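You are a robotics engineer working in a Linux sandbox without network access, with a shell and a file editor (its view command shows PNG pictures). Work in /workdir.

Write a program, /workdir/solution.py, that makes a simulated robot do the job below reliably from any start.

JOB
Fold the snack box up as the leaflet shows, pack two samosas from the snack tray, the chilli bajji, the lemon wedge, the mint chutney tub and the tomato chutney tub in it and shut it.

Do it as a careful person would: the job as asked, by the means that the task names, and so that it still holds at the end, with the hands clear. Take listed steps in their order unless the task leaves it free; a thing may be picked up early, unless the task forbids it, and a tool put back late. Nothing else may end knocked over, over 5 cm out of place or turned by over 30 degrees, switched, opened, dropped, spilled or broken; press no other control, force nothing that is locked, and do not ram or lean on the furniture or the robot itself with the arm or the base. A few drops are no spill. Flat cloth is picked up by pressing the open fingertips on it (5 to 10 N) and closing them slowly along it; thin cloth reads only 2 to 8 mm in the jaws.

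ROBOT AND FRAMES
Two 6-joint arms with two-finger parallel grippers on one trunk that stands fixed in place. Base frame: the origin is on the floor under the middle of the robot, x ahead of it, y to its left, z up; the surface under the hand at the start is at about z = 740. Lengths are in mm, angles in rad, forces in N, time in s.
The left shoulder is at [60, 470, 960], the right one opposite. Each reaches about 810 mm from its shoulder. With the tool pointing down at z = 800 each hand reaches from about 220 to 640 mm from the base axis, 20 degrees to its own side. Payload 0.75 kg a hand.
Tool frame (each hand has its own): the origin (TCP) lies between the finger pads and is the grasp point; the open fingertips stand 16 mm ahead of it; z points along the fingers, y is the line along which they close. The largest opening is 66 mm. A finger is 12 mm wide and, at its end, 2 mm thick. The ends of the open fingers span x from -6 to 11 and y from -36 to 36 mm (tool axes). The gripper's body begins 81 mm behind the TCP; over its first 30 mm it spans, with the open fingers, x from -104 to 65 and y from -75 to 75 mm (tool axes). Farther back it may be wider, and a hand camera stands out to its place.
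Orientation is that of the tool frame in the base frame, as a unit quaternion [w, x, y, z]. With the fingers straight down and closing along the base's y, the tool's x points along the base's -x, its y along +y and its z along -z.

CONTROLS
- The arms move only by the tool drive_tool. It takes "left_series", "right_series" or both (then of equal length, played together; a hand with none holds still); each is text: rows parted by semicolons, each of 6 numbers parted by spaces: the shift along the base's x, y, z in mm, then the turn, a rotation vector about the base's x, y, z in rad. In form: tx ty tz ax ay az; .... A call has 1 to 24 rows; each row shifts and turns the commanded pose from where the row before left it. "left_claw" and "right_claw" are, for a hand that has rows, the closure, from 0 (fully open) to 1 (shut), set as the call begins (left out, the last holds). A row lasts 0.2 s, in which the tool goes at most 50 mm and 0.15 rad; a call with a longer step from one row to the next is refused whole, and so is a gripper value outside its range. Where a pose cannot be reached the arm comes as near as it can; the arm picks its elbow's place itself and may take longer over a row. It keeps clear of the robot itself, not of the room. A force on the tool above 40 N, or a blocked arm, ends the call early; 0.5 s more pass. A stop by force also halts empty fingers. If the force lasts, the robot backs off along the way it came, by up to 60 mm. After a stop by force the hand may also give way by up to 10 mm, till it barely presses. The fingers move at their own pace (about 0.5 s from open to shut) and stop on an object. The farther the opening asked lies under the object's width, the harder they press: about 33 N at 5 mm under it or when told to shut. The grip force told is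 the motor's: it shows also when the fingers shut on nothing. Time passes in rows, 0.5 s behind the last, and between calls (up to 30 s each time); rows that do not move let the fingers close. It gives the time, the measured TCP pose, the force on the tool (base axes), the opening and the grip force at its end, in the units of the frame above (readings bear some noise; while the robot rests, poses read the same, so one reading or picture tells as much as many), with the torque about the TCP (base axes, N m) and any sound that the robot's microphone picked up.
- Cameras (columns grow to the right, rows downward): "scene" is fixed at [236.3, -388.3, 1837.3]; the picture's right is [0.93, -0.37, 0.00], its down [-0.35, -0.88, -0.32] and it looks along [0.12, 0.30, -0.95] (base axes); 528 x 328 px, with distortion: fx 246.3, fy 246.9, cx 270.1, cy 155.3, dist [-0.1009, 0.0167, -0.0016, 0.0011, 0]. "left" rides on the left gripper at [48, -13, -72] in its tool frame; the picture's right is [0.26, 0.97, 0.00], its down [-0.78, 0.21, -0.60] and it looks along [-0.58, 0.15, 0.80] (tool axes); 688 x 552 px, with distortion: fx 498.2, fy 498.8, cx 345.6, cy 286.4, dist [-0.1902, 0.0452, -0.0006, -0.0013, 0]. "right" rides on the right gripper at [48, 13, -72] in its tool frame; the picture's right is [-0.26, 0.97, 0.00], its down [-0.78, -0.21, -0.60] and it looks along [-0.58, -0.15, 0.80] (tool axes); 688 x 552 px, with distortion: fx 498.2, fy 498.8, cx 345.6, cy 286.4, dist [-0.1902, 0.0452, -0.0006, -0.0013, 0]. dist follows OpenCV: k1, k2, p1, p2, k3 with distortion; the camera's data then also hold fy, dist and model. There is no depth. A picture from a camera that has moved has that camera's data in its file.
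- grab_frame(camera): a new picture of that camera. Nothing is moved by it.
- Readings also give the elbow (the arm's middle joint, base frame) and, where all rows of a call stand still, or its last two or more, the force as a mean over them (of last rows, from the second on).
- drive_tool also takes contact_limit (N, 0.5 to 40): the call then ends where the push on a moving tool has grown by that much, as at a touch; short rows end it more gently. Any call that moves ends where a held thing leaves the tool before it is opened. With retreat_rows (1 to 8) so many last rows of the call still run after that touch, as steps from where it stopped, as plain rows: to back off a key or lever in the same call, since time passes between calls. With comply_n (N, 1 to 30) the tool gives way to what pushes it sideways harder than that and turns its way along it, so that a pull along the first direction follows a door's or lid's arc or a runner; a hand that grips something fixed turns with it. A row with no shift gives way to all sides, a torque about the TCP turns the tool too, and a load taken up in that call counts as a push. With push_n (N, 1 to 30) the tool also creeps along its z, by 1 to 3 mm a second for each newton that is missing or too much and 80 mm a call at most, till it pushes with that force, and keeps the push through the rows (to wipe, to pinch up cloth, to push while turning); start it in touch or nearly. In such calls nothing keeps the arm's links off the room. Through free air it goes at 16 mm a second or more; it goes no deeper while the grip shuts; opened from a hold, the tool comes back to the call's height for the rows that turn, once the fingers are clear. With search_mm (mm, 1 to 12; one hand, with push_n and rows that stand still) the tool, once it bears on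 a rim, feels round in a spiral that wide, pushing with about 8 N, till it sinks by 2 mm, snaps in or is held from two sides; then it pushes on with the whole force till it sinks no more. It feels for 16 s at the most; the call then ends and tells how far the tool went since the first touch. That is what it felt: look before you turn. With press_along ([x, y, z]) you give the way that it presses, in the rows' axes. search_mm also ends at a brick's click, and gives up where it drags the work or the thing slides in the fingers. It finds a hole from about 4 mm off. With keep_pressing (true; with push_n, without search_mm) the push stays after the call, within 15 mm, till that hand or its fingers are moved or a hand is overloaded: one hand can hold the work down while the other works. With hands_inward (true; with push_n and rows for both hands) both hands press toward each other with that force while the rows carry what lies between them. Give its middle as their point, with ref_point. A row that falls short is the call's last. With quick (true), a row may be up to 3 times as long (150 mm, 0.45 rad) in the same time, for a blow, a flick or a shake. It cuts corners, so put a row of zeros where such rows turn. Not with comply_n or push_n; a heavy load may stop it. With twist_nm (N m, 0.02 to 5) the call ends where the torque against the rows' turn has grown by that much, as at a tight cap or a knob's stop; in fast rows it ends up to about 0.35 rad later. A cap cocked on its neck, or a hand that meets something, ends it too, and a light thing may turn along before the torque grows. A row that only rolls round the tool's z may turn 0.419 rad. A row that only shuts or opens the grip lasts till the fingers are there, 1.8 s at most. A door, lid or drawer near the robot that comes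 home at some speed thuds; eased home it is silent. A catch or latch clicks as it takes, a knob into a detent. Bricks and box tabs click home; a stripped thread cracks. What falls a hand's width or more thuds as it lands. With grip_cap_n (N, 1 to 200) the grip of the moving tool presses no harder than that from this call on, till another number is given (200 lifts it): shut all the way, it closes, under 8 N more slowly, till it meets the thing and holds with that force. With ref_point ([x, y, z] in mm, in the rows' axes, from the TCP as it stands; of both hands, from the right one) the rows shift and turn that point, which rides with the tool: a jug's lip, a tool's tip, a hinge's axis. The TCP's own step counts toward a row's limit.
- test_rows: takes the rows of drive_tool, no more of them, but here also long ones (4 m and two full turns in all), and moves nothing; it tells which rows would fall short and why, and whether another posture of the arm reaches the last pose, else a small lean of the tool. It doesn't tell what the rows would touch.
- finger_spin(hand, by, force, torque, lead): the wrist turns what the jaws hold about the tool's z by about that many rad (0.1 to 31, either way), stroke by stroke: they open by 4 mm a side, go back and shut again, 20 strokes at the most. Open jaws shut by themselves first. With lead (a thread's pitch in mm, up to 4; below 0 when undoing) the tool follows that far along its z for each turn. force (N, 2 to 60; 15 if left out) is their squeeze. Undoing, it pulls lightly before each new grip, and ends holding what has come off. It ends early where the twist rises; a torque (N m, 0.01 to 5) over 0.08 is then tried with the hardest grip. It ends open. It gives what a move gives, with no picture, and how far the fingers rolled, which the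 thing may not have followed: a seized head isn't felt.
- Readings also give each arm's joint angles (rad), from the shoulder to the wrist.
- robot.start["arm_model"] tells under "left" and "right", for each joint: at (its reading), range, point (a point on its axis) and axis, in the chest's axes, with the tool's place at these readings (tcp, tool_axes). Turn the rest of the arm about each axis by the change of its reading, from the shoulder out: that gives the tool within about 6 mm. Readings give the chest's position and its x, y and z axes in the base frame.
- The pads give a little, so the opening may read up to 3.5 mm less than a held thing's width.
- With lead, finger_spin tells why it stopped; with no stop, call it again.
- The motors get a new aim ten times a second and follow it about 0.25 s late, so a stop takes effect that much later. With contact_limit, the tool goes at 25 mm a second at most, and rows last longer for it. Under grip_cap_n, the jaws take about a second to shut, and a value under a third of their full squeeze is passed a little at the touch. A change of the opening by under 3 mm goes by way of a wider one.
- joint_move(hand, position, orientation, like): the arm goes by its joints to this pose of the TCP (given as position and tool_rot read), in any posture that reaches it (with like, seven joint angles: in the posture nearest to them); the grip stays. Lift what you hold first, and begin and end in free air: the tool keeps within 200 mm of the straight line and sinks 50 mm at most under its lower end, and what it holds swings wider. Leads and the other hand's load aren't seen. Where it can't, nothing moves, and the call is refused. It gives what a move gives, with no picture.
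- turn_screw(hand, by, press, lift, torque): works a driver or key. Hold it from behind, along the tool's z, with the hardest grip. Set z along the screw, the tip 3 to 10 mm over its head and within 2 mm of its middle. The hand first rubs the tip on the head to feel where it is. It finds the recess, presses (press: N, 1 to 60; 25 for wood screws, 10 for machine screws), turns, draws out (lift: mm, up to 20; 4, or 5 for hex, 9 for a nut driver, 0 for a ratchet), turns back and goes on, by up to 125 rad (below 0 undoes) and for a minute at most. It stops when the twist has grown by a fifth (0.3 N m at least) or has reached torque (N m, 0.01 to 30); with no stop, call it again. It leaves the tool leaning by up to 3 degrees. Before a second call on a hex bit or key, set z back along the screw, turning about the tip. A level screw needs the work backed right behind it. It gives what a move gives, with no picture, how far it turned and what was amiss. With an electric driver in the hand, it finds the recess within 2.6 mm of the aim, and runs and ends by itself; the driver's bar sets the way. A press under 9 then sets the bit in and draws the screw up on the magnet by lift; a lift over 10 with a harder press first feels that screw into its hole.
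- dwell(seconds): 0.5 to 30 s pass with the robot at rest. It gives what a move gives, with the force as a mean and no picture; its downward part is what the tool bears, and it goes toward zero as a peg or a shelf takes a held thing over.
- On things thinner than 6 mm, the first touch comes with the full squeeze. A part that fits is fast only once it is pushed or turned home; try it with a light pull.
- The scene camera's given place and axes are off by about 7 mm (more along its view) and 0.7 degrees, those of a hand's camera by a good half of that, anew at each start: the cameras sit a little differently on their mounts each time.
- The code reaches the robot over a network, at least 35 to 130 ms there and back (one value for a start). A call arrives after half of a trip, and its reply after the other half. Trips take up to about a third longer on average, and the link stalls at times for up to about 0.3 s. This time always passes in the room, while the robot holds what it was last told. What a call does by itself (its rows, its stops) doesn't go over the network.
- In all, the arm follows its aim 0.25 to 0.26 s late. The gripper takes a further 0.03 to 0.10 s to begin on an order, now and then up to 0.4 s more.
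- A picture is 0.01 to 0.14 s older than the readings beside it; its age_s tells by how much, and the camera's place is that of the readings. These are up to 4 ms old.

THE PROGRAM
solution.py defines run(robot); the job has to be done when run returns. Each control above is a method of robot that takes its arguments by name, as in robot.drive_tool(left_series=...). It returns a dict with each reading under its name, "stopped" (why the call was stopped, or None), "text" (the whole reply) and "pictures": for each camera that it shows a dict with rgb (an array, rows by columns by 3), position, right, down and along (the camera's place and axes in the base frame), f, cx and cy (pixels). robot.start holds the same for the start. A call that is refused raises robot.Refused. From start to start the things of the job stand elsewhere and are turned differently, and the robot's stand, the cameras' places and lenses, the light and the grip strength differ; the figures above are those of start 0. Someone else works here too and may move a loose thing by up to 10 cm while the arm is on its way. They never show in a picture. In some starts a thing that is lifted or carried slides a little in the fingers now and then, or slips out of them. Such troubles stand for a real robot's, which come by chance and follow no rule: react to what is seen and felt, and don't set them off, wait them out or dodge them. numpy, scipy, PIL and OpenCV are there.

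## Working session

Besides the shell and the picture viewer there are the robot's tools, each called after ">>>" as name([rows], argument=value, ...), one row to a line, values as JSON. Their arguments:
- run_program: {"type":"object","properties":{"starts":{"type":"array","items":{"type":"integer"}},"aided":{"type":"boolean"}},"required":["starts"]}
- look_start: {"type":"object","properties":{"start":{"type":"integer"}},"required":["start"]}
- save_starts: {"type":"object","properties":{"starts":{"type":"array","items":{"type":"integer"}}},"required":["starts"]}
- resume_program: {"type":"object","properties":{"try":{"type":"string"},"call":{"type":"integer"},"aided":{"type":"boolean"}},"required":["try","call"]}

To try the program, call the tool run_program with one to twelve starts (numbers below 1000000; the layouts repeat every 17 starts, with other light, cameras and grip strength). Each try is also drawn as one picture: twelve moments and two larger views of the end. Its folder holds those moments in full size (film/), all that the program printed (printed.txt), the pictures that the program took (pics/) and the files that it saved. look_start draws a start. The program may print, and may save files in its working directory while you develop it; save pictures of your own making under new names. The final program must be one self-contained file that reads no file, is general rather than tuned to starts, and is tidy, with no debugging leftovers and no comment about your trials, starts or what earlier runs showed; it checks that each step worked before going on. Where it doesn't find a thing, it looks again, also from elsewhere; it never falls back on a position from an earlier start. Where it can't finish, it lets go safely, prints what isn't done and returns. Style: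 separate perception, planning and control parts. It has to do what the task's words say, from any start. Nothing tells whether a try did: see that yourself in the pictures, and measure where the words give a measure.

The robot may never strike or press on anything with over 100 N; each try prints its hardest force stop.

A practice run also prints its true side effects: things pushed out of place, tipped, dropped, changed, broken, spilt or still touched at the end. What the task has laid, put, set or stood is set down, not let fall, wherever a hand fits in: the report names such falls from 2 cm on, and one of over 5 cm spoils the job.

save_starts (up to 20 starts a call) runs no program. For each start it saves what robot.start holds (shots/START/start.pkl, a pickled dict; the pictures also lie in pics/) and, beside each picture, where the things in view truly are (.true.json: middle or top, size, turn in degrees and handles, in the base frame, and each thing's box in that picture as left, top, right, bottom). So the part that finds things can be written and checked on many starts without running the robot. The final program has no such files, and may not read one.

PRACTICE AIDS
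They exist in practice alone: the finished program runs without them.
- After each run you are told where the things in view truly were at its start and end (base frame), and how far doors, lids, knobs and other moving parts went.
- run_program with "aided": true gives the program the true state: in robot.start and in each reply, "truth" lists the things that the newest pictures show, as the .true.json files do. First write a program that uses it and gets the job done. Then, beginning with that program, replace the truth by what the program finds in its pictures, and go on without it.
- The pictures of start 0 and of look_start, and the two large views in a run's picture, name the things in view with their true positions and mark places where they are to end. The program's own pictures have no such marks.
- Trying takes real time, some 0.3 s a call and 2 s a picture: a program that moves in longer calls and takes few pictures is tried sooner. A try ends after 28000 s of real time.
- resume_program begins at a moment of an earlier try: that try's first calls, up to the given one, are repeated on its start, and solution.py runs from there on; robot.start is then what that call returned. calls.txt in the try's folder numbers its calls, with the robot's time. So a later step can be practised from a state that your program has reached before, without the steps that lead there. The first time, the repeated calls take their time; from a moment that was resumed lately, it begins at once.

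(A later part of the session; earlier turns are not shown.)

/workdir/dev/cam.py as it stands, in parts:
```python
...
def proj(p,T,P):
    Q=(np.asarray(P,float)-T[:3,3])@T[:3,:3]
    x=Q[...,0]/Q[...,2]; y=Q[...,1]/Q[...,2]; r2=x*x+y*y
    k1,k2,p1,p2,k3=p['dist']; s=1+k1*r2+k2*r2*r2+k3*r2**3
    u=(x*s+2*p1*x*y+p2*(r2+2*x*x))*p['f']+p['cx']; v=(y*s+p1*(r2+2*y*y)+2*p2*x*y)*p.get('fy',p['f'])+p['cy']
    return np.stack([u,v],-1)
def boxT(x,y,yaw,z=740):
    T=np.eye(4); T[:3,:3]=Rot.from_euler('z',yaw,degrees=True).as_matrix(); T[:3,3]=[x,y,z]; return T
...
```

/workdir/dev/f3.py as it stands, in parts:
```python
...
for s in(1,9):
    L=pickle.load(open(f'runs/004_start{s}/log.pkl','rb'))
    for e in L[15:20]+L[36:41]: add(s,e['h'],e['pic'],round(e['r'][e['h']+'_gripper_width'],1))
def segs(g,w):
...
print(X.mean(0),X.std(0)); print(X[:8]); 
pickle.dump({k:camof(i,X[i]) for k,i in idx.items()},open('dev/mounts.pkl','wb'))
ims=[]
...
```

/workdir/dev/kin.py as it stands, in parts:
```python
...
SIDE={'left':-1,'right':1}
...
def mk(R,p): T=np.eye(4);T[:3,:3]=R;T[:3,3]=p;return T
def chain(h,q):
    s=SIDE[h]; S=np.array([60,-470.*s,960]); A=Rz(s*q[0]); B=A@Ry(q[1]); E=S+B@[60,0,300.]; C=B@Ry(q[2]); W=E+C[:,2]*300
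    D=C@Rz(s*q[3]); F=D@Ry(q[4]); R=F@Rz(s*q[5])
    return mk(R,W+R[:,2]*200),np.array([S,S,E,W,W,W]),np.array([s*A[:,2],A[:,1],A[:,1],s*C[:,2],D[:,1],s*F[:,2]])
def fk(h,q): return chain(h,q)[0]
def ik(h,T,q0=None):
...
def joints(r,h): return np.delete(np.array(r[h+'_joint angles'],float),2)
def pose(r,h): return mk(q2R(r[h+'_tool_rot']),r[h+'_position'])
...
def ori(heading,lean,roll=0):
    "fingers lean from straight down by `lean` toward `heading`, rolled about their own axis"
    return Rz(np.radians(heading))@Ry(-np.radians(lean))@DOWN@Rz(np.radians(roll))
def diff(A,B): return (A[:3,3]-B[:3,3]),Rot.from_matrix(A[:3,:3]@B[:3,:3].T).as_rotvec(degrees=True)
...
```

View /workdir/v/a.png

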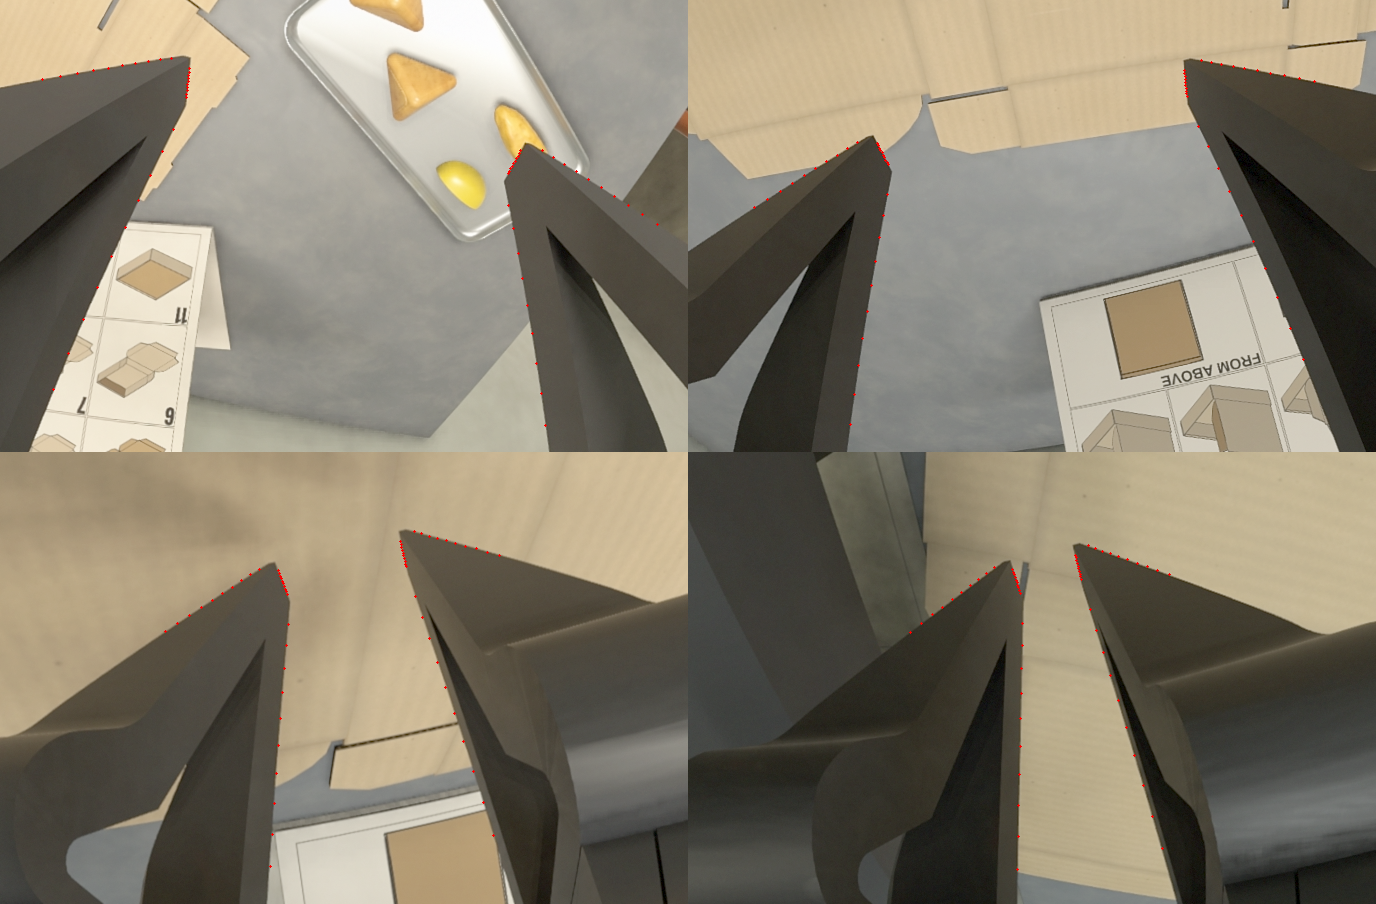

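```bash
cd /workdir; cat > dev/o1.py <<'EOF'
import sys,pickle; sys.path.insert(0,'dev')
from cam import *; from kin import *
from scipy.optimize import least_squares
from scipy.ndimage import map_coordinates
from scipy.sparse import lil_matrix
np.set_printoptions(precision=2,suppress=True,linewidth=200)
mounts=pickle.load(open('dev/mounts.pkl','rb'))
# directed segments of the +Y half, card on the left of the direction; each end may shift along the normal
SEG=dict(innerend=[(195.3,0),(195.3,35)],tab=[(198.3,37),(198.3,67)],innerend2=[(195.3,70),(195.3,88)],innerside=[(195.3,88),(152,92)],
 fearend=[(151.7,98),(151.7,133)],fearch=[(151.7,133),(133,143)],fearout=[(133,143),(94,143)],side=[(93,144.9),(-93,144.9)],
 bearout=[(-94,143),(-128,143)],bearch=[(-128,143),(-147.3,132)],bearend=[(-147.3,132),(-147.3,100)],
 w1=[(-152,99),(-158,108)],w2=[(-158,108),(-168,116)],w3=[(-168,116),(-194,129.7)],wout=[(-196,129.7),(-306,129.7)],wend=[(-306,129.7),(-321,92.1)],
 flapside=[(-328,87),(-366.9,75)],flapend=[(-366.9,75),(-366.9,0)],
 s1=[(87.5,35),(87.5,69)],s2=[(92.5,69),(92.5,35)])
names=list(SEG)
def pts(g):
    P=[];N=[]
    for n,(a,b) in zip(names,g.reshape(-1,2)):
        A,B=np.array(SEG[n],float); L=np.linalg.norm(B-A); t=(B-A)/L; nr=np.array([t[1],-t[0]]); u=np.linspace(2/L,1-2/L,max(2,int(L/6)))[:,None]
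        p=A+u*(B-A)+nr*(a+(b-a)*u); P+=[p,p*[1,-1]]; N+=[np.tile(nr,(len(u),1)),np.tile(nr*[1,-1],(len(u),1))]
    P=np.vstack(P);N=np.vstack(N); return np.c_[P,np.full(len(P),2.9)],np.c_[N,0*N[:,0]]
views=[]
for s,B in((1,boxT(469.1,71,91.47)),(9,boxT(361.7,-19.9,74.57))):
    for e in pickle.load(open(f'runs/004_start{s}/log.pkl','rb')):
        h=e['h']
        if e['r'][h+'_gripper_width']<60: continue
        rgb=cv2.GaussianBlur(e['pic']['rgb'].astype(np.float32),(0,0),0.8); f=rgb[...,0]-rgb[...,2]
        dark=cv2.dilate(cv2.morphologyEx((rgb.max(2)<55).astype(np.uint8),cv2.MORPH_OPEN,np.ones((9,9))),np.ones((11,11)))
        views.append(dict(s=s,h=h,e=e,f=f,dark=dark,B=B,T0=np.linalg.inv(B)@pose(e['r'],h),x=np.zeros(6)))
def tool(v,x): return mk(Rot.from_rotvec(np.radians(x[3:])).as_matrix()@v['T0'][:3,:3],v['T0'][:3,3]+x[:3])
def meas(v,g,r):
    P,N=pts(g); C=tool(v,v['x'])@mounts[v['s'],v['h']]; p=v['e']['pic']; Q=(P-C[:3,3])@C[:3,:3]
    uv=proj(p,C,P); t=proj(p,C,P+np.cross([0,0,1],N)*.5)-uv; t/=np.linalg.norm(t,axis=1)[:,None]; n=np.c_[-t[:,1],t[:,0]]; n*=np.sign((n*(proj(p,C,P+N*.5)-uv)).sum(1))[:,None]
    k=np.arange(-r,r+1); S=uv[:,None]+k[None,:,None]*n[:,None]; pr=map_coordinates(v['f'],[S[...,1],S[...,0]],order=1,mode='nearest'); d=-np.gradient(pr,axis=1)
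    d*=1-map_coordinates(v['dark'],[S[...,1],S[...,0]],order=0,cval=1)
    j=np.clip(d.argmax(1),1,2*r-1); a,b,c=[d[np.arange(len(j)),j+o] for o in(-1,0,1)]; off=j-r+np.clip(.5*(a-c)/np.minimum(a-2*b+c,-1e-9),-.5,.5)
    ok=(b>8)&(Q[:,2]>20)&(np.hypot(Q[:,0],Q[:,1])<1.2*Q[:,2])&(uv>4).all(1)&(uv<[683,547]).all(1)
    return uv+off[:,None]*n,n,ok
def rv(v,x,P,m,sc):
    q,n,ok=m; e=((proj(v['e']['pic'],tool(v,x)@mounts[v['s'],v['h']],P[ok])-q[ok])*n[ok]).sum(1)
    return np.r_[np.sign(e)*sc*np.sqrt(np.log1p((e/sc)**2)),x/[8,8,8,4,4,4]*sc]
g=np.zeros(2*len(names))
for v in views:
    for r in(60,50,40,30,20,12,8,6):
        m=meas(v,g,r); P=pts(g)[0]; v['x']=least_squares(lambda x:rv(v,x,P,m,r/6),v['x'],max_nfev=8).x
    e=rv(v,v['x'],P,m,1)[:-6]; v['good']=(abs(e)<1).sum()>45 and (abs(e)<1).mean()>.7
V=[v for v in views if v['good']]; print(len(views),len(V)); G=len(g)
wt=np.full((len(names),2),0.1)
for n in('side','flapend','tab'): wt[names.index(n)]=30
for r in(6,4,3):
    M=[meas(v,g,r) for v in V]
    def res(z):
        P=pts(z[:G])[0]; return np.concatenate([rv(v,x,P,m,.6) for v,x,m in zip(V,z[G:].reshape(-1,6),M)]+[z[:G]*wt.ravel()])
    S=lil_matrix((sum(m[2].sum()+6 for m in M)+G,G+6*len(V)),dtype=int);k=0;S[:,:G]=1
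    for i,m in enumerate(M): c=m[2].sum()+6; S[k:k+c,G+6*i:G+6*i+6]=1;k+=c
    o=least_squares(res,np.r_[g,np.concatenate([v['x'] for v in V])],jac_sparsity=S,max_nfev=12,x_scale='jac'); g=o.x[:G]
    for v,x in zip(V,o.x[G:].reshape(-1,6)): v['x']=x
    print(np.median(abs(o.fun)))
for n,(a,b) in zip(names,g.reshape(-1,2)):
    A,B=np.array(SEG[n],float); t=(B-A)/np.linalg.norm(B-A); nr=np.array([t[1],-t[0]]); print(n,(A+a*nr).round(1),(B+b*nr).round(1))
out=[]
for v in V:
    T=v['B']@tool(v,v['x']); q=joints(v['e']['r'],v['h']); qt=ik(v['h'],T,q); out.append(dict(s=v['s'],h=v['h'],T=T,q=q,read=pose(v['e']['r'],v['h'])))
    if v['s']==1: print(v['s'],v['h'][0],q.round(1),*[a.round(1) for a in diff(T,out[-1]['read'])],None if qt is None else np.degrees(qt-q).round(1))
pickle.dump(out,open('dev/armerr.pkl','wb'))
EOF
time python3 dev/o1.py
```

```text
64 49
0.08704751106465548
0.08431862707141363
0.08294455959456165
innerend [195.4   0. ] [195.4  35. ]
tab [198.3  37. ] [198.3  67. ]
innerend2 [195.4  70. ] [195.3  88. ]
innerside [195.6  91.1] [152.2  93.9]
fearend [151.  98.] [151.1 133. ]
fearch [151.6 132.8] [132.6 142.2]
fearout [133.  142.9] [ 94.  142.9]
side [ 93.  144.9] [-93.  144.9]
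bearout [-94. 143.] [-128.   142.9]
bearch [-128.4  143.7] [-148.3  133.8]
bearend [-150.4  132. ] [-150.3  100. ]
w1 [-153.2   98.2] [-159.   107.3]
w2 [-158.6  107.2] [-168.1  115.8]
w3 [-168.   116.1] [-193.4  130.9]
wout [-196.  132.] [-306.  132.]
wend [-306.5  129.9] [-321.1   92.1]
flapside [-328.   87.] [-367.    75.4]
flapend [-366.9   75. ] [-366.9    0. ]
s1 [85.7 35. ] [85.7 69. ]
s2 [90.1 69. ] [90.2 35. ]
1 r [ 1.2  0.6  1.9 -1.3  0.8  1.6] [6.7 0.4 3.9] [-2.7 -1.9  2.3] [-0.3  0.2 -0.2 -2.2  1.  -2.4]
1 r [ 0.8  0.8  1.2 -0.   0.7 -0.4] [ 0.8 -2.1 -2.2] [-3.  -0.5  2.8] [ 0.2  0.6 -1.4 -1.6  2.4 -2.2]
1 r [ 1.   0.4  1.8 -0.9  0.5  0.8] [ 2.5 -0.2  1.2] [-3.5 -1.7  1.6] [ 0.5  0.5 -1.1 -1.3  2.5 -2.3]
1 r [ 0.4  0.5  1.6  0.8  0.8 -2.5] [-2.   0.1 -2. ] [-1.5 -0.6  3.9] [ 0.1  0.7 -1.5 -2.4  2.2 -1.5]
1 r [ 0.9  0.1  2.3 -0.6  0.5  0.5] [ 5.9 -1.6 -2. ] [-3.1 -1.1  2.7] [-0.1  1.  -0.8 -2.1  1.1 -2.1]
1 r [ 1.   0.9  1.1 -0.2  0.5 -0.6] [ 0.8 -3.5 -2.6] [-3.1 -1.5  2.4] [ 0.1  0.3 -0.5 -1.5  1.9 -2.5]
1 r [ 0.9  0.8  1.1  0.1  1.1 -0.7] [ 2.  -5.  -1.3] [-2.3 -0.6  3.3] [-0.   0.7 -1.3 -1.7  2.4 -2.5]
1 r [ 0.6  0.6  1.8  0.9  0.5 -1.6] [-2.3  0.3 -1.8] [-1.1 -0.6  4.2] [-0.   0.5 -1.2 -2.7  2.3 -1.3]
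1 r [ 1.2  0.5  1.7 -0.7  0.6  0.6] [ 5.7 -1.9  0.5] [-3.1 -1.5  2.3] [-0.   0.5 -0.7 -1.3  1.6 -2.9]
1 r [ 0.6  0.9  1.3  1.1  0.7 -2.2] [-4.6 -0.9 -2.3] [-1.2 -1.4  3.8] [ 0.1  0.3 -0.7 -2.4  1.9 -1.4]
1 r [ 0.9  0.2  1.9 -0.3  0.8  0.6] [ 4.8 -3.7 -2.3] [-2.6 -0.5  3.1] [-0.1  0.8 -0.7 -1.8  1.  -2.5]
1 r [ 0.8  0.3  2.  -0.4  0.5  0.4] [ 4.1 -2.3 -1.9] [-2.7 -0.5  3.3] [-0.   0.7 -0.9 -1.8  1.2 -2.6]
1 r [0.8 0.8 1.1 0.2 1.1 0. ] [ 0.9 -3.9 -2. ] [-2.4 -0.6  3. ] [ 0.2  0.8 -1.4 -1.9  2.2 -1.9]
1 r [ 1.   0.8  1.3 -0.6  0.4  1.5] [ 2.8 -2.9 -2.1] [-3.2 -1.6  2.1] [ 0.   0.3 -0.7 -1.1  1.8 -3. ]
1 l [ 0.2  0.1  2.7  1.9  0.6 -2.1] [ -1.2 -11.7   1.6] [-1.8  2.1 -0. ] [ 1.9  0.3 -0.9 -0.9  0.5  4.4]
1 l [ 0.6  0.1  2.6  2.9  0.1 -3. ] [  5.  -10.4   1.8] [-1.8 -0.2  1.1] [ 1.   0.8 -1.2  3.2  0.9 -0.8]
1 l [ 0.7  0.1  2.6  3.1  0.2 -3.1] [  4.5 -10.5   2.1] [-1.8 -0.2  1.2] [ 1.   0.8 -1.1  1.7  0.9  0.7]
1 l [ 0.7  0.1  2.6  3.   0.2 -3. ] [  4.3 -10.7   2. ] [-1.7 -0.1  1. ] [ 1.   0.8 -1.1  1.6  0.9  0.9]
1 l [ 0.1  0.3  2.2  0.6  1.1 -2.2] [-3.7 -2.4  0.9] [2.3 3.1 0.9] [ 1.2  0.3 -0.9 -1.9  1.7  5.1]
1 l [ 0.6  0.2  2.6  1.9  0.4 -1.1] [-1.5 -9.7  0.4] [-1.   2.   0.6] [ 1.   0.6 -1.2 -2.8  0.7  5.4]
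1 l [ 0.8  0.2  2.7  3.1  0.6 -2. ] [  1.7 -10.9   2.4] [-2.1  1.1  0.5] [ 0.5  0.5 -1.3 -1.4  0.4  3.5]
1 l [ 0.   0.1  2.6  1.3  0.7 -1.3] [-2.1 -9.2  0.3] [-0.6  2.7  0.4] [ 1.8  0.5 -0.9 -1.6  0.8  5. ]
1 l [ 0.5  1.2  0.3 -0.4  1.9 -1.6] [-6.6 -0.3 -4. ] [ 3.9 -0.   4. ] None
1 l [ 0.5  0.6  1.4  0.1  1.4 -0.3] [ 1.4 -0.1  0.2] [ 3.7 -0.2  2.4] [ 1.   1.1 -1.9 -2.2  2.2  4.7]
1 l [ 0.1  0.2  2.4  0.1  0.5 -1.2] [-0.8 -4.8 -1.6] [0.7 1.2 2. ] [ 1.6  0.6 -0.8 -2.3  1.4  5.7]
1 l [ 0.2 -0.3  2.9  1.4  0.4 -1.3] [-0.  -9.   0.1] [-1.2  2.1  0.6] [ 2.3  1.1 -1.  -0.7  0.4  4.2]
1 l [ 0.4  0.2  2.2  0.9  0.6 -0. ] [-3.2 -6.1 -2.6] [0.7 2.6 0.8] [ 1.1  0.8 -1.2 -3.   0.9  5.7]
real	0m11.700s
user	0m11.672s
sys	0m0.192s
```

```bash
cd /workdir; cat > dev/e1.py <<'EOF'
import sys,pickle; sys.path.insert(0,'dev')
from kin import *
from scipy.optimize import least_squares
np.set_printoptions(precision=2,suppress=True,linewidth=200)
D=pickle.load(open('dev/armerr.pkl','rb'))
def grav(h,q):
    T,P,A=chain(h,q); S,E,W=P[0],P[2],P[3]
    ms=[(0.79,S+.68*(E-S),1),(0.32,E+.35*(W-E),2),(0.41,E+.84*(W-E),3),(0.115,W+T[:3,2]*47,4),(0.6,W+T[:3,:3]@[-24,0,107],5)]
    return np.array([sum(np.cross(c-P[j],[0,0,-9.81*m])@A[j] for m,c,k in ms if k>=j) for j in range(6)])/1000
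for d in D: d['tau']=grav(d['h'],d['q'])
print(np.array([d['tau'] for d in D]).std(0),np.array([d['tau'] for d in D]).mean(0))
keys=sorted({(d['s'],d['h']) for d in D})
for mode in (0,1,2,3):
    def res(z):
        o=[]
        for d in D:
            k=keys.index((d['s'],d['h'])); dq=z[12+9*k:18+9*k].copy()
            if mode>=1: dq+=z[:6]*d['tau']
            if mode>=2: dq+=z[6:12]*np.tanh(d['tau']/0.03)
            T=fk(d['h'],d['q']+np.radians(dq))
            if mode>=3: T[:3,3]+=z[18+9*k:21+9*k]
            a,b=diff(T,d['T']); o.append(np.r_[a,b*3])
        return np.r_[np.concatenate(o),z*.1]
    o=least_squares(res,np.zeros(12+9*len(keys)),loss='soft_l1'); e=o.fun[:6*len(D)].reshape(-1,6)
    print(mode,np.sqrt((e**2).mean(0))/[1,1,1,3,3,3],o.x[:12]); print(o.x[12:].reshape(-1,9))
EOF
time python3 dev/e1.py
```

```text
[0.   1.86 0.55 0.19 0.29 0.04] [ 0.    6.15  2.78  0.02 -0.02 -0.  ]
0 [1.07 1.33 1.16 0.38 0.38 0.21] [0. 0. 0. 0. 0. 0. 0. 0. 0. 0. 0. 0.]
[[ 0.7   0.81 -0.94 -1.71  1.51  4.08  0.   -0.    0.  ]
 [ 0.08  0.47 -0.76 -1.64  1.68 -2.4   0.    0.    0.  ]
 [-0.28 -0.07 -0.14  1.39  0.21  1.06  0.    0.    0.  ]
 [-0.32 -0.62  0.83  0.64 -0.66 -1.61  0.    0.    0.  ]]
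1 [1.06 1.32 1.16 0.38 0.38 0.21] [ 0.   -0.    0.01 -0.18 -0.05 -0.02 -0.   -0.   -0.    0.    0.   -0.  ]
[[ 0.7   0.81 -0.96 -1.72  1.5   4.08 -0.   -0.   -0.  ]
 [ 0.07  0.48 -0.79 -1.64  1.67 -2.4   0.   -0.   -0.  ]
 [-0.28 -0.06 -0.16  1.43  0.2   1.05 -0.    0.   -0.  ]
 [-0.32 -0.61  0.81  0.66 -0.67 -1.61  0.    0.    0.  ]]
2 [1.06 1.3  1.18 0.38 0.36 0.21] [ 0.   -0.    0.01  0.09  0.43 -2.9  -0.    0.12 -0.23 -0.05 -0.14  0.18]
[[ 0.7   0.69 -0.75 -1.72  1.55  4.08  0.    0.   -0.  ]
 [ 0.06  0.35 -0.56 -1.62  1.67 -2.41 -0.    0.   -0.  ]
 [-0.28 -0.19  0.07  1.39  0.19  1.08  0.   -0.    0.  ]
 [-0.31 -0.72  1.    0.64 -0.63 -1.6   0.    0.    0.  ]]
3 [1.1  0.97 1.24 0.26 0.3  0.21] [ 0.    0.02  0.06  0.39  0.22 -2.02 -0.   -0.19 -0.04 -0.09 -0.11  0.13]
[[ 0.15  0.55 -0.32 -1.93  1.36  3.67  2.17 -5.65  1.14]
 [ 0.38  0.38 -0.48 -1.68  1.51 -2.08  3.5  -0.73  1.11]
 [-0.71 -0.48 -0.04  1.32  0.34  0.66 -2.87 -2.76 -2.88]
 [-0.24 -0.65  0.79  0.61 -0.67 -1.53  0.55 -0.15 -0.38]]
real	0m6.455s
user	0m10.107s
sys	0m0.036s
```

```bash
cd /workdir; cat > dev/e2.py <<'EOF'
import sys,pickle; sys.path.insert(0,'dev')
from kin import *
from scipy.optimize import least_squares
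np.set_printoptions(precision=2,suppress=True,linewidth=200)
D=pickle.load(open('dev/armerr.pkl','rb'))
keys=sorted({(d['s'],d['h']) for d in D})
def X(z): return mk(Rot.from_rotvec(np.radians(z[3:]/3)).as_matrix(),z[:3])
for mode in ('t','b','g','tb','tg','tbg'):
  E=[];Z=[]
  for k in keys:
    DD=[d for d in D if (d['s'],d['h'])==k]
    def res(z):
        o=[]
        for d in DD:
            dq=z[:6].copy()
            if 'g' in mode: dq+=z[18:24]*(d['q']-[.6,.5,1.7,0,.7,0])
            T=fk(d['h'],d['q']+np.radians(dq))
            if 't' in mode: T=T@X(z[6:12])
            if 'b' in mode: S=mk(np.eye(3),[420,0,740]); T=S@X(z[12:18])@np.linalg.inv(S)@T
            a,b=diff(T,d['T']); o.append(np.r_[a,b*3])
        return np.r_[np.concatenate(o),z*.15]
    o=least_squares(res,np.zeros(24),loss='soft_l1'); E.append(o.fun[:6*len(DD)].reshape(-1,6)); Z.append(o.x)
  e=np.vstack(E); print(mode,np.median(abs(e),0)*1.48/[1,1,1,3,3,3]); 
  if len(mode)==1: Z=np.array(Z); print(Z[:,abs(Z).max(0)>1e-3])
EOF
time python3 dev/e2.py
```

```text
t [0.84 1.09 0.94 0.21 0.18 0.14]
[[ 0.63  0.6  -0.62 -1.83  1.48  3.68 -2.37 -1.18  1.16 -0.93 -0.03 -1.09]
 [ 0.06  0.53 -0.73 -1.71  1.63 -2.12 -0.74 -0.04 -0.58 -0.47  0.16 -0.68]
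 [-0.32 -0.26 -0.02  1.46  0.24  0.89  0.02 -0.73  1.12 -0.42 -0.15 -0.29]
 [-0.31 -0.62  0.9   0.67 -0.69 -1.46 -0.66  0.05 -0.12  0.01 -0.22 -0.48]]
b [0.62 0.85 0.85 0.15 0.15 0.16]
[[ 0.31  0.81 -0.41 -1.83  1.5   3.89  2.89 -4.14  2.05  0.56 -1.13 -0.04]
 [ 0.09  0.36 -0.4  -1.61  1.5  -1.91  0.99  0.67  0.87 -0.52 -0.45  1.39]
 [-0.37 -0.19 -0.06  1.39  0.3   0.63  0.07 -0.51 -0.45 -0.31 -0.35  1.02]
 [-0.33 -0.39  0.8   0.74 -0.67 -1.55  0.52  0.48  2.2   0.32 -0.73  0.33]]
g [0.62 0.71 0.79 0.24 0.25 0.2 ]
[[ 0.65  1.04 -1.25 -1.89  1.49  4.62 -1.06  0.7   0.2  -0.05  0.72  0.14]
 [ 0.11  0.54 -0.84 -1.65  1.68 -2.48 -0.17 -0.62 -0.48 -0.34 -0.28 -0.24]
 [-0.23 -0.04 -0.15  1.42  0.25  1.13 -0.1  -0.06  0.01  0.17 -0.08 -0.07]
 [-0.26 -0.67  0.89  0.65 -0.74 -1.63 -0.18 -0.24 -0.24 -0.05  0.2  -0.02]]
tb [0.65 0.58 0.68 0.11 0.15 0.14]
tg [0.6  0.5  0.97 0.18 0.18 0.09]
tbg [0.46 0.41 0.78 0.14 0.18 0.12]
real	0m6.363s
user	0m6.524s
sys	0m0.036s
```

```bash
cd /workdir; cat > dev/c1.py <<'EOF'
import sys,pickle; sys.path.insert(0,'dev')
from kin import *
np.set_printoptions(precision=2,suppress=True,linewidth=200)
def tau(h,r):
    q=joints(r,h); T,P,A=chain(h,q); F=np.array(r[h+'_contact_force']); M=np.array(r[h+'_ft_torque'])
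    return np.array([A[j]@(np.cross((T[:3,3]-P[j])/1000,F)+M) for j in range(6)])
for s,n in((1,21),(9,13)):
  L=pickle.load(open(f'runs/004_start{s}/log.pkl','rb'))[:n]; prev=None;E=[];U=[]
  for e in L:
    h=e['h'];r=e['r'];q=joints(r,h);qc=ik(h,e['cmd'],q); q=ik(h,pose(r,h),q)
    if prev is not None and s==1: print(np.degrees(qc-prev).round(0),np.degrees(q-qc),tau(h,r))
    prev=qc;E.append(q-qc);U.append(tau(h,r))
  E=np.array(E);U=np.array(U)
  for j in range(6): c=np.polyfit(E[:,j],U[:,j],1); print(j,c,np.std(np.polyval(c,E[:,j])-U[:,j]).round(3))
EOF
python3 dev/c1.py
```

```text
[ -25.   12.  -39.   73.   -6. -112.] [-0.   -0.26  2.05  0.12 -1.31 -0.09] [0.42 0.42 2.75 0.16 1.75 0.06]
[ 12. -23.  36. -48.  -9.  65.] [-0.26  1.18  0.48 -1.14 -0.42  0.61] [ 0.45  0.45 -2.17 -0.3  -1.17 -0.01]
[ -37.    5.  -13.   97.   17. -187.] [-0.23  0.48  0.18  0.38  1.21 -0.13] [ 0.32  0.2   2.14 -0.3   1.2   0.13]
[ 31. -27.  39. -81. -20. 171.] [-0.38  0.58  0.26 -0.79 -0.37 -0.1 ] [ 0.25  0.22 -2.35 -0.35 -1.25 -0.12]
[  7.  50. -68.  21.   5. -62.] [-0.49 -0.24  2.03  0.31 -1.09 -0.32] [0.34 0.18 2.58 0.21 1.65 0.06]
[ -7. -10.   1.  21.  32.  -7.] [ 0.11  1.37  1.5   0.06 -0.56 -0.42] [ 0.45  2.06  1.01 -0.03 -0.02 -0.07]
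[-18. -10.  39.  46. -32. -47.] [ 0.22  1.19  0.56  1.16 -0.28 -1.1 ] [-0.49  0.97 -1.55  0.22 -1.    0.03]
[ 32.  -2.  -3. -94.   6. 122.] [-0.29 -0.19  1.38 -0.93 -0.66  0.77] [-0.74  0.05  2.08  0.21  1.17 -0.06]
[ -30.   21.  -27.  103.    3. -160.] [ 0.02  0.35  0.92  1.08  0.2  -0.95] [ 1.28 -0.83  1.47 -0.22  1.37  0.02]
[ 14. -39.  39. -74.   8. 162.] [ 0.1   1.09  0.05 -1.06  0.14  0.65] [ 0.06  0.38 -1.63 -0.2  -1.23 -0.1 ]
[ -5.   9.   4.  -7. -18. -14.] [ 0.61 -0.19  0.07 -1.2   0.25  1.5 ] [-0.15 -0.89 -0.63 -0.07 -0.05 -0.  ]
[  2.  27. -53.  30.  31. -22.] [-0.03 -0.15  1.68 -0.66 -1.02  0.59] [ 0.4   1.32  3.09 -0.03  2.03  0.08]
[  1. -15.  32. -43. -27.  53.] [-0.14  1.4   0.26 -0.52  0.04  0.17] [ 0.55  0.9  -1.98 -0.21 -1.34 -0.06]
[  9.  12. -18.   2. -12.  32.] [ 0.06  0.37  0.73 -1.88  1.01  1.7 ] [-1.64 -0.58  1.65 -0.1   1.32 -0.08]
[-17.  -5.   9.  47.  12. -72.] [ 0.49  1.38  0.68 -0.91 -0.72  1.16] [ 0.27  1.14 -1.1   0.13 -0.99  0.06]
[0. 0. 0. 0. 0. 0.] [ 0.5   1.38  0.65 -1.54 -0.36  1.34] [-0.06  1.86  0.39 -0.09 -0.25 -0.06]
[0. 0. 0. 0. 0. 0.] [ 0.49  1.38  0.52 -1.68 -0.02  1.7 ] [-0.3   1.86  0.2  -0.14 -0.38 -0.05]
[0. 0. 0. 0. 0. 0.] [ 0.53  1.3   0.64 -1.75 -0.43  1.88] [ 0.08  0.62 -1.12  0.11 -0.77  0.02]
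[0. 0. 0. 0. 0. 0.] [ 0.53  1.31  0.54 -1.7  -0.24  1.86] [ 0.1   1.54 -0.27  0.03 -0.6   0.03]
[0. 0. 0. 0. 0. 0.] [ 0.5   1.27  0.6  -1.5  -0.3   1.68] [ 0.25  0.96 -0.7   0.11 -0.72  0.05]
0 [-9.42  0.08] 0.569
1 [48.99 -0.02] 0.633
2 [123.45  -1.52] 1.136
3 [ 0.78 -0.02] 0.192
4 [-8.15  0.03] 1.122
5 [-0.41 -0.  ] 0.065
0 [9.83 0.06] 0.307
1 [19.13  0.5 ] 0.822
2 [120.1   -0.95] 1.376
3 [ 3.23 -0.06] 0.206
4 [-36.86   0.59] 1.247
5 [ 0.25 -0.03] 0.058
```

```bash
cd /workdir; cat > solution.py <<'EOF'
import sys,pickle,time; sys.path.insert(0,'/workdir/dev')
from kin import *
def run(robot):
    st=robot.start; log=[]
    cmd={h:pose(st,h) for h in SIDE}; qc={h:ik(h,cmd[h]) for h in SIDE}
    def note(r,tag):
        log.append(dict(tag=tag,t=r['t'],qc={h:qc[h].copy() for h in SIDE},q={h:ik(h,pose(r,h),qc[h]) for h in SIDE},F={h:r[h+'_contact_force'] for h in SIDE},text=r['text']))
    def goq(qs,n,tag):
        kw={}
        for h,q in qs.items():
            rows=[]
            for u in np.linspace(0,1,n+1)[1:]:
                T=fk(h,qc[h]+(q-qc[h])*u); d,rv=diff(T,cmd[h]); rows.append(' '.join('%.5f'%v for v in np.r_[d,np.radians(rv)])); cmd[h]=T
            qc[h]=q.copy(); kw[h+'_series']=';'.join(rows)
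        r=robot.drive_tool(**kw); note(r,tag); return r
    note(st,'start')
    q0={h:ik(h,mk(ori(40*SIDE[h],30),[400,-200*SIDE[h],900])) for h in SIDE}
    goq(q0,20,'go')
    for i in range(3): note(robot.dwell(seconds=1),'dwell')
    for sg,n in((1,8),(-1,10),(1,3)):
        for i in range(n): goq({h:qc[h]+np.radians(.4*sg) for h in SIDE},1,'step')
    for sg,n in((1,20),(-1,20),(1,3),(-1,3)):
        goq({h:qc[h]+np.radians(sg*np.array([6,6,6,12,12,12])) for h in SIDE},n,'big%d'%n)
        for i in range(2): note(robot.dwell(seconds=.5),'dwell')
    note(robot.dwell(seconds=10),'dwell')
    q0={h:ik(h,mk(ori(20*SIDE[h],5,0),[330,-430*SIDE[h],900])) for h in SIDE}
    goq(q0,20,'go')
    for sg,n in((1,20),(-1,20)):
        goq({h:qc[h]+np.radians(sg*np.array([6,6,6,12,12,12])) for h in SIDE},n,'big%d'%n)
        note(robot.dwell(seconds=1),'dwell')
    pickle.dump(log,open('log.pkl','wb'))
EOF
cat > dev/c2.py <<'EOF'
import sys,pickle,numpy as np
np.set_printoptions(precision=2,suppress=True,linewidth=200,sign=' ',floatmode='fixed')
L=pickle.load(open(sys.argv[1],'rb'))
for e in L:
    if len(sys.argv)>2 and e['tag'] in('step','dwell'): continue
    print('%5s %5.1f'%(e['tag'],e['t']),*[np.degrees(e['q'][h]-e['qc'][h]) for h in('left','right')], 'SHORT' if 'short' in e['text'] else '')
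EOF
```

```text
(no output)
```

>>> run_program(starts=[1,11])

```text
start 1: the program crashed; ended at 39 s after 32 calls; force stops 0; side effects: none; picture: runs/005_start1/film.png
truly, at the start (base frame, mm): snack box middle [469.0, 71.0, 741.0], turned -179.0 degrees; samosa middle [437.0, 501.0, 762.0], turned 178.0 degrees; snack box inside top [469.0, 70.0, 743.0], turned -179.0 degrees; samosa middle [504.0, 510.0, 762.0], turned 118.0 degrees; chilli bajji middle [371.0, 423.0, 756.0], turned -152.0 degrees; lemon wedge middle [340.0, 472.0, 755.0], turned -142.0 degrees; mint chutney tub middle [467.0, -361.0, 755.0], turned 55.0 degrees; tomato chutney tub middle [414.0, -472.0, 755.0], turned 47.0 degrees; snack tray middle [415.0, 479.0, 746.0], turned 118.0 degrees; snack box inner wall middle [465.0, 246.0, 741.0], turned to 0.0 degrees (shut 90.0, open 0.0); snack box wall top middle [465.0, 220.0, 741.0], turned to -0.0 degrees (shut 90.0, open 0.0); snack box front wall middle [466.0, 192.0, 741.0], turned to -0.0 degrees (shut 90.0, open 0.0); snack box right front ear middle [345.0, 191.0, 741.0], turned to -0.0 degrees (shut 90.0, open 0.0); snack box left front ear middle [586.0, 197.0, 741.0], turned to -0.0 degrees (shut 90.0, open 0.0); snack box right side middle [348.0, 69.0, 741.0], turned to 0.0 degrees (shut 90.0, open 0.0); snack box left side middle [590.0, 74.0, 741.0], turned to 0.0 degrees (shut 90.0, open 0.0)
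truly, at the end (base frame, mm): snack box middle [469.0, 71.0, 741.0], turned -179.0 degrees; samosa middle [437.0, 501.0, 762.0], turned 178.0 degrees; snack box inside top [469.0, 70.0, 743.0], turned -179.0 degrees; samosa middle [504.0, 510.0, 762.0], turned 118.0 degrees; chilli bajji middle [371.0, 423.0, 756.0], turned -152.0 degrees; lemon wedge middle [340.0, 472.0, 755.0], turned -142.0 degrees; mint chutney tub middle [467.0, -361.0, 755.0], turned 55.0 degrees; tomato chutney tub middle [414.0, -472.0, 755.0], turned 47.0 degrees; snack box right lid wing middle [364.0, -171.0, 741.0], turned to 0.0 degrees (shut 90.0, open 0.0); snack box right front ear middle [345.0, 191.0, 741.0], turned to -0.0 degrees (shut 90.0, open 0.0); snack box front wall middle [466.0, 192.0, 741.0], turned to -0.0 degrees (shut 90.0, open 0.0); snack box wall top middle [465.0, 220.0, 741.0], turned to -0.0 degrees (shut 90.0, open 0.0); snack box inner wall middle [465.0, 246.0, 741.0], turned to 0.0 degrees (shut 90.0, open 0.0); snack box lid middle [475.0, -165.0, 741.0], turned to 0.0 degrees (shut 90.0, open 0.0); snack box lid flap middle [477.0, -276.0, 741.0], turned to 0.0 degrees (shut 90.0, open 0.0); snack box right side middle [348.0, 69.0, 741.0], turned to 0.0 degrees (shut 90.0, open 0.0)
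truly, parts that move: snack box inner wall turns from 90 (shut) to 0 (open) degrees: 0 at the start, 0 to 0 on the way, 0 at the end; snack box wall top turns from 90 (shut) to 0 (open) degrees: -0 at the start, -0 to -0 on the way, -0 at the end; snack box front wall turns from 90 (shut) to 0 (open) degrees: -0 at the start, -0 to -0 on the way, -0 at the end; snack box right front ear turns from 90 (shut) to 0 (open) degrees: -0 at the start, -0 to -0 on the way, -0 at the end; snack box left front ear turns from 90 (shut) to 0 (open) degrees: -0 at the start, -0 to -0 on the way, -0 at the end; snack box right side turns from 90 (shut) to 0 (open) degrees: 0 at the start, 0 to 0 on the way, 0 at the end; snack box left side turns from 90 (shut) to 0 (open) degrees: 0 at the start, 0 to 0 on the way, 0 at the end; snack box right lid wing turns from 90 (shut) to 0 (open) degrees: 0 at the start, 0 to 0 on the way, 0 at the end
Traceback (most recent call last):
  File "solution.py", line 23, in run
    goq({h:qc[h]+np.radians(sg*np.array([6,6,6,12,12,12])) for h in SIDE},n,'big%d'%n)
    ~~~^^^^^^^^^^^^^^^^^^^^^^^^^^^^^^^^^^^^^^^^^^^^^^^^^^^^^^^^^^^^^^^^^^^^^^^^^^^^^^^
  File "solution.py", line 15, in goq
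    r=robot.drive_tool(**kw); note(r,tag); return r
Refused: row 1 steps farther than a row can; nothing moved

start 11: the program crashed; ended at 39 s after 32 calls; force stops 0; side effects: none; picture: runs/005_start11/film.png
truly, at the start (base frame, mm): snack box middle [472.0, -16.0, 741.0], turned 179.0 degrees; samosa middle [528.0, 332.0, 762.0], turned 45.0 degrees; snack box inside top [472.0, -18.0, 743.0], turned 179.0 degrees; samosa middle [499.0, 393.0, 762.0], turned 105.0 degrees; chilli bajji middle [405.0, 432.0, 756.0], turned 135.0 degrees; lemon wedge middle [442.0, 476.0, 755.0], turned 145.0 degrees; mint chutney tub middle [418.0, -469.0, 755.0], turned 57.0 degrees; tomato chutney tub middle [658.0, -376.0, 755.0], turned -22.0 degrees; snack box right front ear middle [354.0, 109.0, 741.0], turned to -0.0 degrees (shut 90.0, open 0.0); snack box inner wall middle [476.0, 159.0, 741.0], turned to 0.0 degrees (shut 90.0, open 0.0); snack box wall top middle [475.0, 132.0, 741.0], turned to -0.0 degrees (shut 90.0, open 0.0); snack box front wall middle [475.0, 105.0, 741.0], turned to -0.0 degrees (shut 90.0, open 0.0); snack box lid flap middle [466.0, -363.0, 741.0], turned to 0.0 degrees (shut 90.0, open 0.0); snack box right side middle [352.0, -14.0, 741.0], turned to 0.0 degrees (shut 90.0, open 0.0); snack tray middle [472.0, 407.0, 746.0], turned 45.0 degrees; snack box left front ear middle [595.0, 104.0, 741.0], turned to -0.0 degrees (shut 90.0, open 0.0)
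truly, at the end (base frame, mm): snack box middle [472.0, -16.0, 741.0], turned 179.0 degrees; samosa middle [528.0, 332.0, 762.0], turned 45.0 degrees; snack box inside top [472.0, -18.0, 743.0], turned 179.0 degrees; samosa middle [499.0, 393.0, 762.0], turned 105.0 degrees; chilli bajji middle [405.0, 432.0, 756.0], turned 135.0 degrees; lemon wedge middle [442.0, 476.0, 755.0], turned 145.0 degrees; mint chutney tub middle [418.0, -469.0, 755.0], turned 57.0 degrees; tomato chutney tub middle [658.0, -376.0, 755.0], turned -22.0 degrees; snack box right lid wing middle [357.0, -253.0, 741.0], turned to 0.0 degrees (shut 90.0, open 0.0); snack box right back ear middle [350.0, -134.0, 741.0], turned to 0.0 degrees (shut 90.0, open 0.0); snack box lid middle [468.0, -252.0, 741.0], turned to 0.0 degrees (shut 90.0, open 0.0); snack box back wall middle [470.0, -137.0, 741.0], turned to -0.0 degrees (shut 90.0, open 0.0); snack box right front ear middle [354.0, 109.0, 741.0], turned to -0.0 degrees (shut 90.0, open 0.0); snack box inner wall middle [476.0, 159.0, 741.0], turned to 0.0 degrees (shut 90.0, open 0.0); snack box wall top middle [475.0, 132.0, 741.0], turned to -0.0 degrees (shut 90.0, open 0.0); snack box front wall middle [475.0, 105.0, 741.0], turned to -0.0 degrees (shut 90.0, open 0.0)
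truly, parts that move: snack box right front ear turns from 90 (shut) to 0 (open) degrees: -0 at the start, -0 to -0 on the way, -0 at the end; snack box inner wall turns from 90 (shut) to 0 (open) degrees: 0 at the start, 0 to 0 on the way, 0 at the end; snack box wall top turns from 90 (shut) to 0 (open) degrees: -0 at the start, -0 to -0 on the way, -0 at the end; snack box front wall turns from 90 (shut) to 0 (open) degrees: -0 at the start, -0 to -0 on the way, -0 at the end; snack box lid flap turns from 90 (shut) to 0 (open) degrees: 0 at the start, 0 to 0 on the way, 0 at the end; snack box right side turns from 90 (shut) to 0 (open) degrees: 0 at the start, 0 to 0 on the way, 0 at the end; snack box left front ear turns from 90 (shut) to 0 (open) degrees: -0 at the start, -0 to -0 on the way, -0 at the end; snack box right lid wing turns from 90 (shut) to 0 (open) degrees: 0 at the start, 0 to 0 on the way, 0 at the end
Traceback (most recent call last):
  File "solution.py", line 23, in run
    goq({h:qc[h]+np.radians(sg*np.array([6,6,6,12,12,12])) for h in SIDE},n,'big%d'%n)
    ~~~^^^^^^^^^^^^^^^^^^^^^^^^^^^^^^^^^^^^^^^^^^^^^^^^^^^^^^^^^^^^^^^^^^^^^^^^^^^^^^^
  File "solution.py", line 15, in goq
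    r=robot.drive_tool(**kw); note(r,tag); return r
Refused: row 1 steps farther than a row can; nothing moved
```

```bash
cd /workdir; python3 dev/c2.py runs/005_start1/log.pkl;  python3 dev/c2.py runs/005_start11/log.pkl x
```

```text
Traceback (most recent call last):
  File "/workdir/dev/c2.py", line 3, in <module>
    L=pickle.load(open(sys.argv[1],'rb'))
                  ~~~~^^^^^^^^^^^^^^^^^^
FileNotFoundError: [Errno 2] No such file or directory: 'runs/005_start1/log.pkl'
Traceback (most recent call last):
  File "/workdir/dev/c2.py", line 3, in <module>
    L=pickle.load(open(sys.argv[1],'rb'))
                  ~~~~^^^^^^^^^^^^^^^^^^
FileNotFoundError: [Errno 2] No such file or directory: 'runs/005_start11/log.pkl'
```

```bash
cd /workdir; sed -i 's/(1,3),(-1,3)):/(1,6),(-1,6)):/' solution.py
```

```text
(no output)
```

>>> run_program(starts=[1], aided=true)

```text
start 1: the program ran to its end; ended at 75 s after 43 calls; force stops 0; side effects: none; picture: runs/006_start1/film.png
truly, at the start (base frame, mm): snack box middle [469.0, 71.0, 741.0], turned -179.0 degrees; samosa middle [437.0, 501.0, 762.0], turned 178.0 degrees; snack box inside top [469.0, 70.0, 743.0], turned -179.0 degrees; samosa middle [504.0, 510.0, 762.0], turned 118.0 degrees; chilli bajji middle [371.0, 423.0, 756.0], turned -152.0 degrees; lemon wedge middle [340.0, 472.0, 755.0], turned -142.0 degrees; mint chutney tub middle [467.0, -361.0, 755.0], turned 55.0 degrees; tomato chutney tub middle [414.0, -472.0, 755.0], turned 47.0 degrees; snack tray middle [415.0, 479.0, 746.0], turned 118.0 degrees; snack box inner wall middle [465.0, 246.0, 741.0], turned to 0.0 degrees (shut 90.0, open 0.0); snack box wall top middle [465.0, 220.0, 741.0], turned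 to -0.0 degrees (shut 90.0, open 0.0); snack box front wall middle [466.0, 192.0, 741.0], turned to -0.0 degrees (shut 90.0, open 0.0); snack box right front ear middle [345.0, 191.0, 741.0], turned to -0.0 degrees (shut 90.0, open 0.0); snack box left front ear middle [586.0, 197.0, 741.0], turned to -0.0 degrees (shut 90.0, open 0.0); snack box right side middle [348.0, 69.0, 741.0], turned to 0.0 degrees (shut 90.0, open 0.0); snack box left side middle [590.0, 74.0, 741.0], turned to 0.0 degrees (shut 90.0, open 0.0)
truly, at the end (base frame, mm): snack box middle [469.0, 71.0, 741.0], turned -179.0 degrees; samosa middle [437.0, 501.0, 762.0], turned 178.0 degrees; snack box inside top [469.0, 70.0, 743.0], turned -179.0 degrees; samosa middle [504.0, 510.0, 762.0], turned 118.0 degrees; chilli bajji middle [371.0, 423.0, 756.0], turned -152.0 degrees; lemon wedge middle [340.0, 472.0, 755.0], turned -142.0 degrees; mint chutney tub middle [467.0, -361.0, 755.0], turned 55.0 degrees; tomato chutney tub middle [414.0, -472.0, 755.0], turned 47.0 degrees; snack tray middle [415.0, 479.0, 746.0], turned 118.0 degrees; snack box lid flap middle [477.0, -276.0, 741.0], turned to 0.0 degrees (shut 90.0, open 0.0); snack box inner wall middle [465.0, 246.0, 741.0], turned to 0.0 degrees (shut 90.0, open 0.0); snack box right front ear middle [345.0, 191.0, 741.0], turned to -0.0 degrees (shut 90.0, open 0.0); snack box wall top middle [465.0, 220.0, 741.0], turned to -0.0 degrees (shut 90.0, open 0.0); snack box right lid wing middle [364.0, -171.0, 741.0], turned to 0.0 degrees (shut 90.0, open 0.0); snack box front wall middle [466.0, 192.0, 741.0], turned to -0.0 degrees (shut 90.0, open 0.0); snack box lid middle [475.0, -165.0, 741.0], turned to 0.0 degrees (shut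 90.0, open 0.0)
truly, parts that move: snack box inner wall turns from 90 (shut) to 0 (open) degrees: 0 at the start, 0 to 0 on the way, 0 at the end; snack box wall top turns from 90 (shut) to 0 (open) degrees: -0 at the start, -0 to -0 on the way, -0 at the end; snack box front wall turns from 90 (shut) to 0 (open) degrees: -0 at the start, -0 to -0 on the way, -0 at the end; snack box right front ear turns from 90 (shut) to 0 (open) degrees: -0 at the start, -0 to -0 on the way, -0 at the end; snack box left front ear turns from 90 (shut) to 0 (open) degrees: -0 at the start, -0 to -0 on the way, -0 at the end; snack box right side turns from 90 (shut) to 0 (open) degrees: 0 at the start, 0 to 0 on the way, 0 at the end; snack box left side turns from 90 (shut) to 0 (open) degrees: 0 at the start, 0 to 0 on the way, 0 at the end; snack box right lid wing turns from 90 (shut) to 0 (open) degrees: 0 at the start, 0 to 0 on the way, 0 at the end
```

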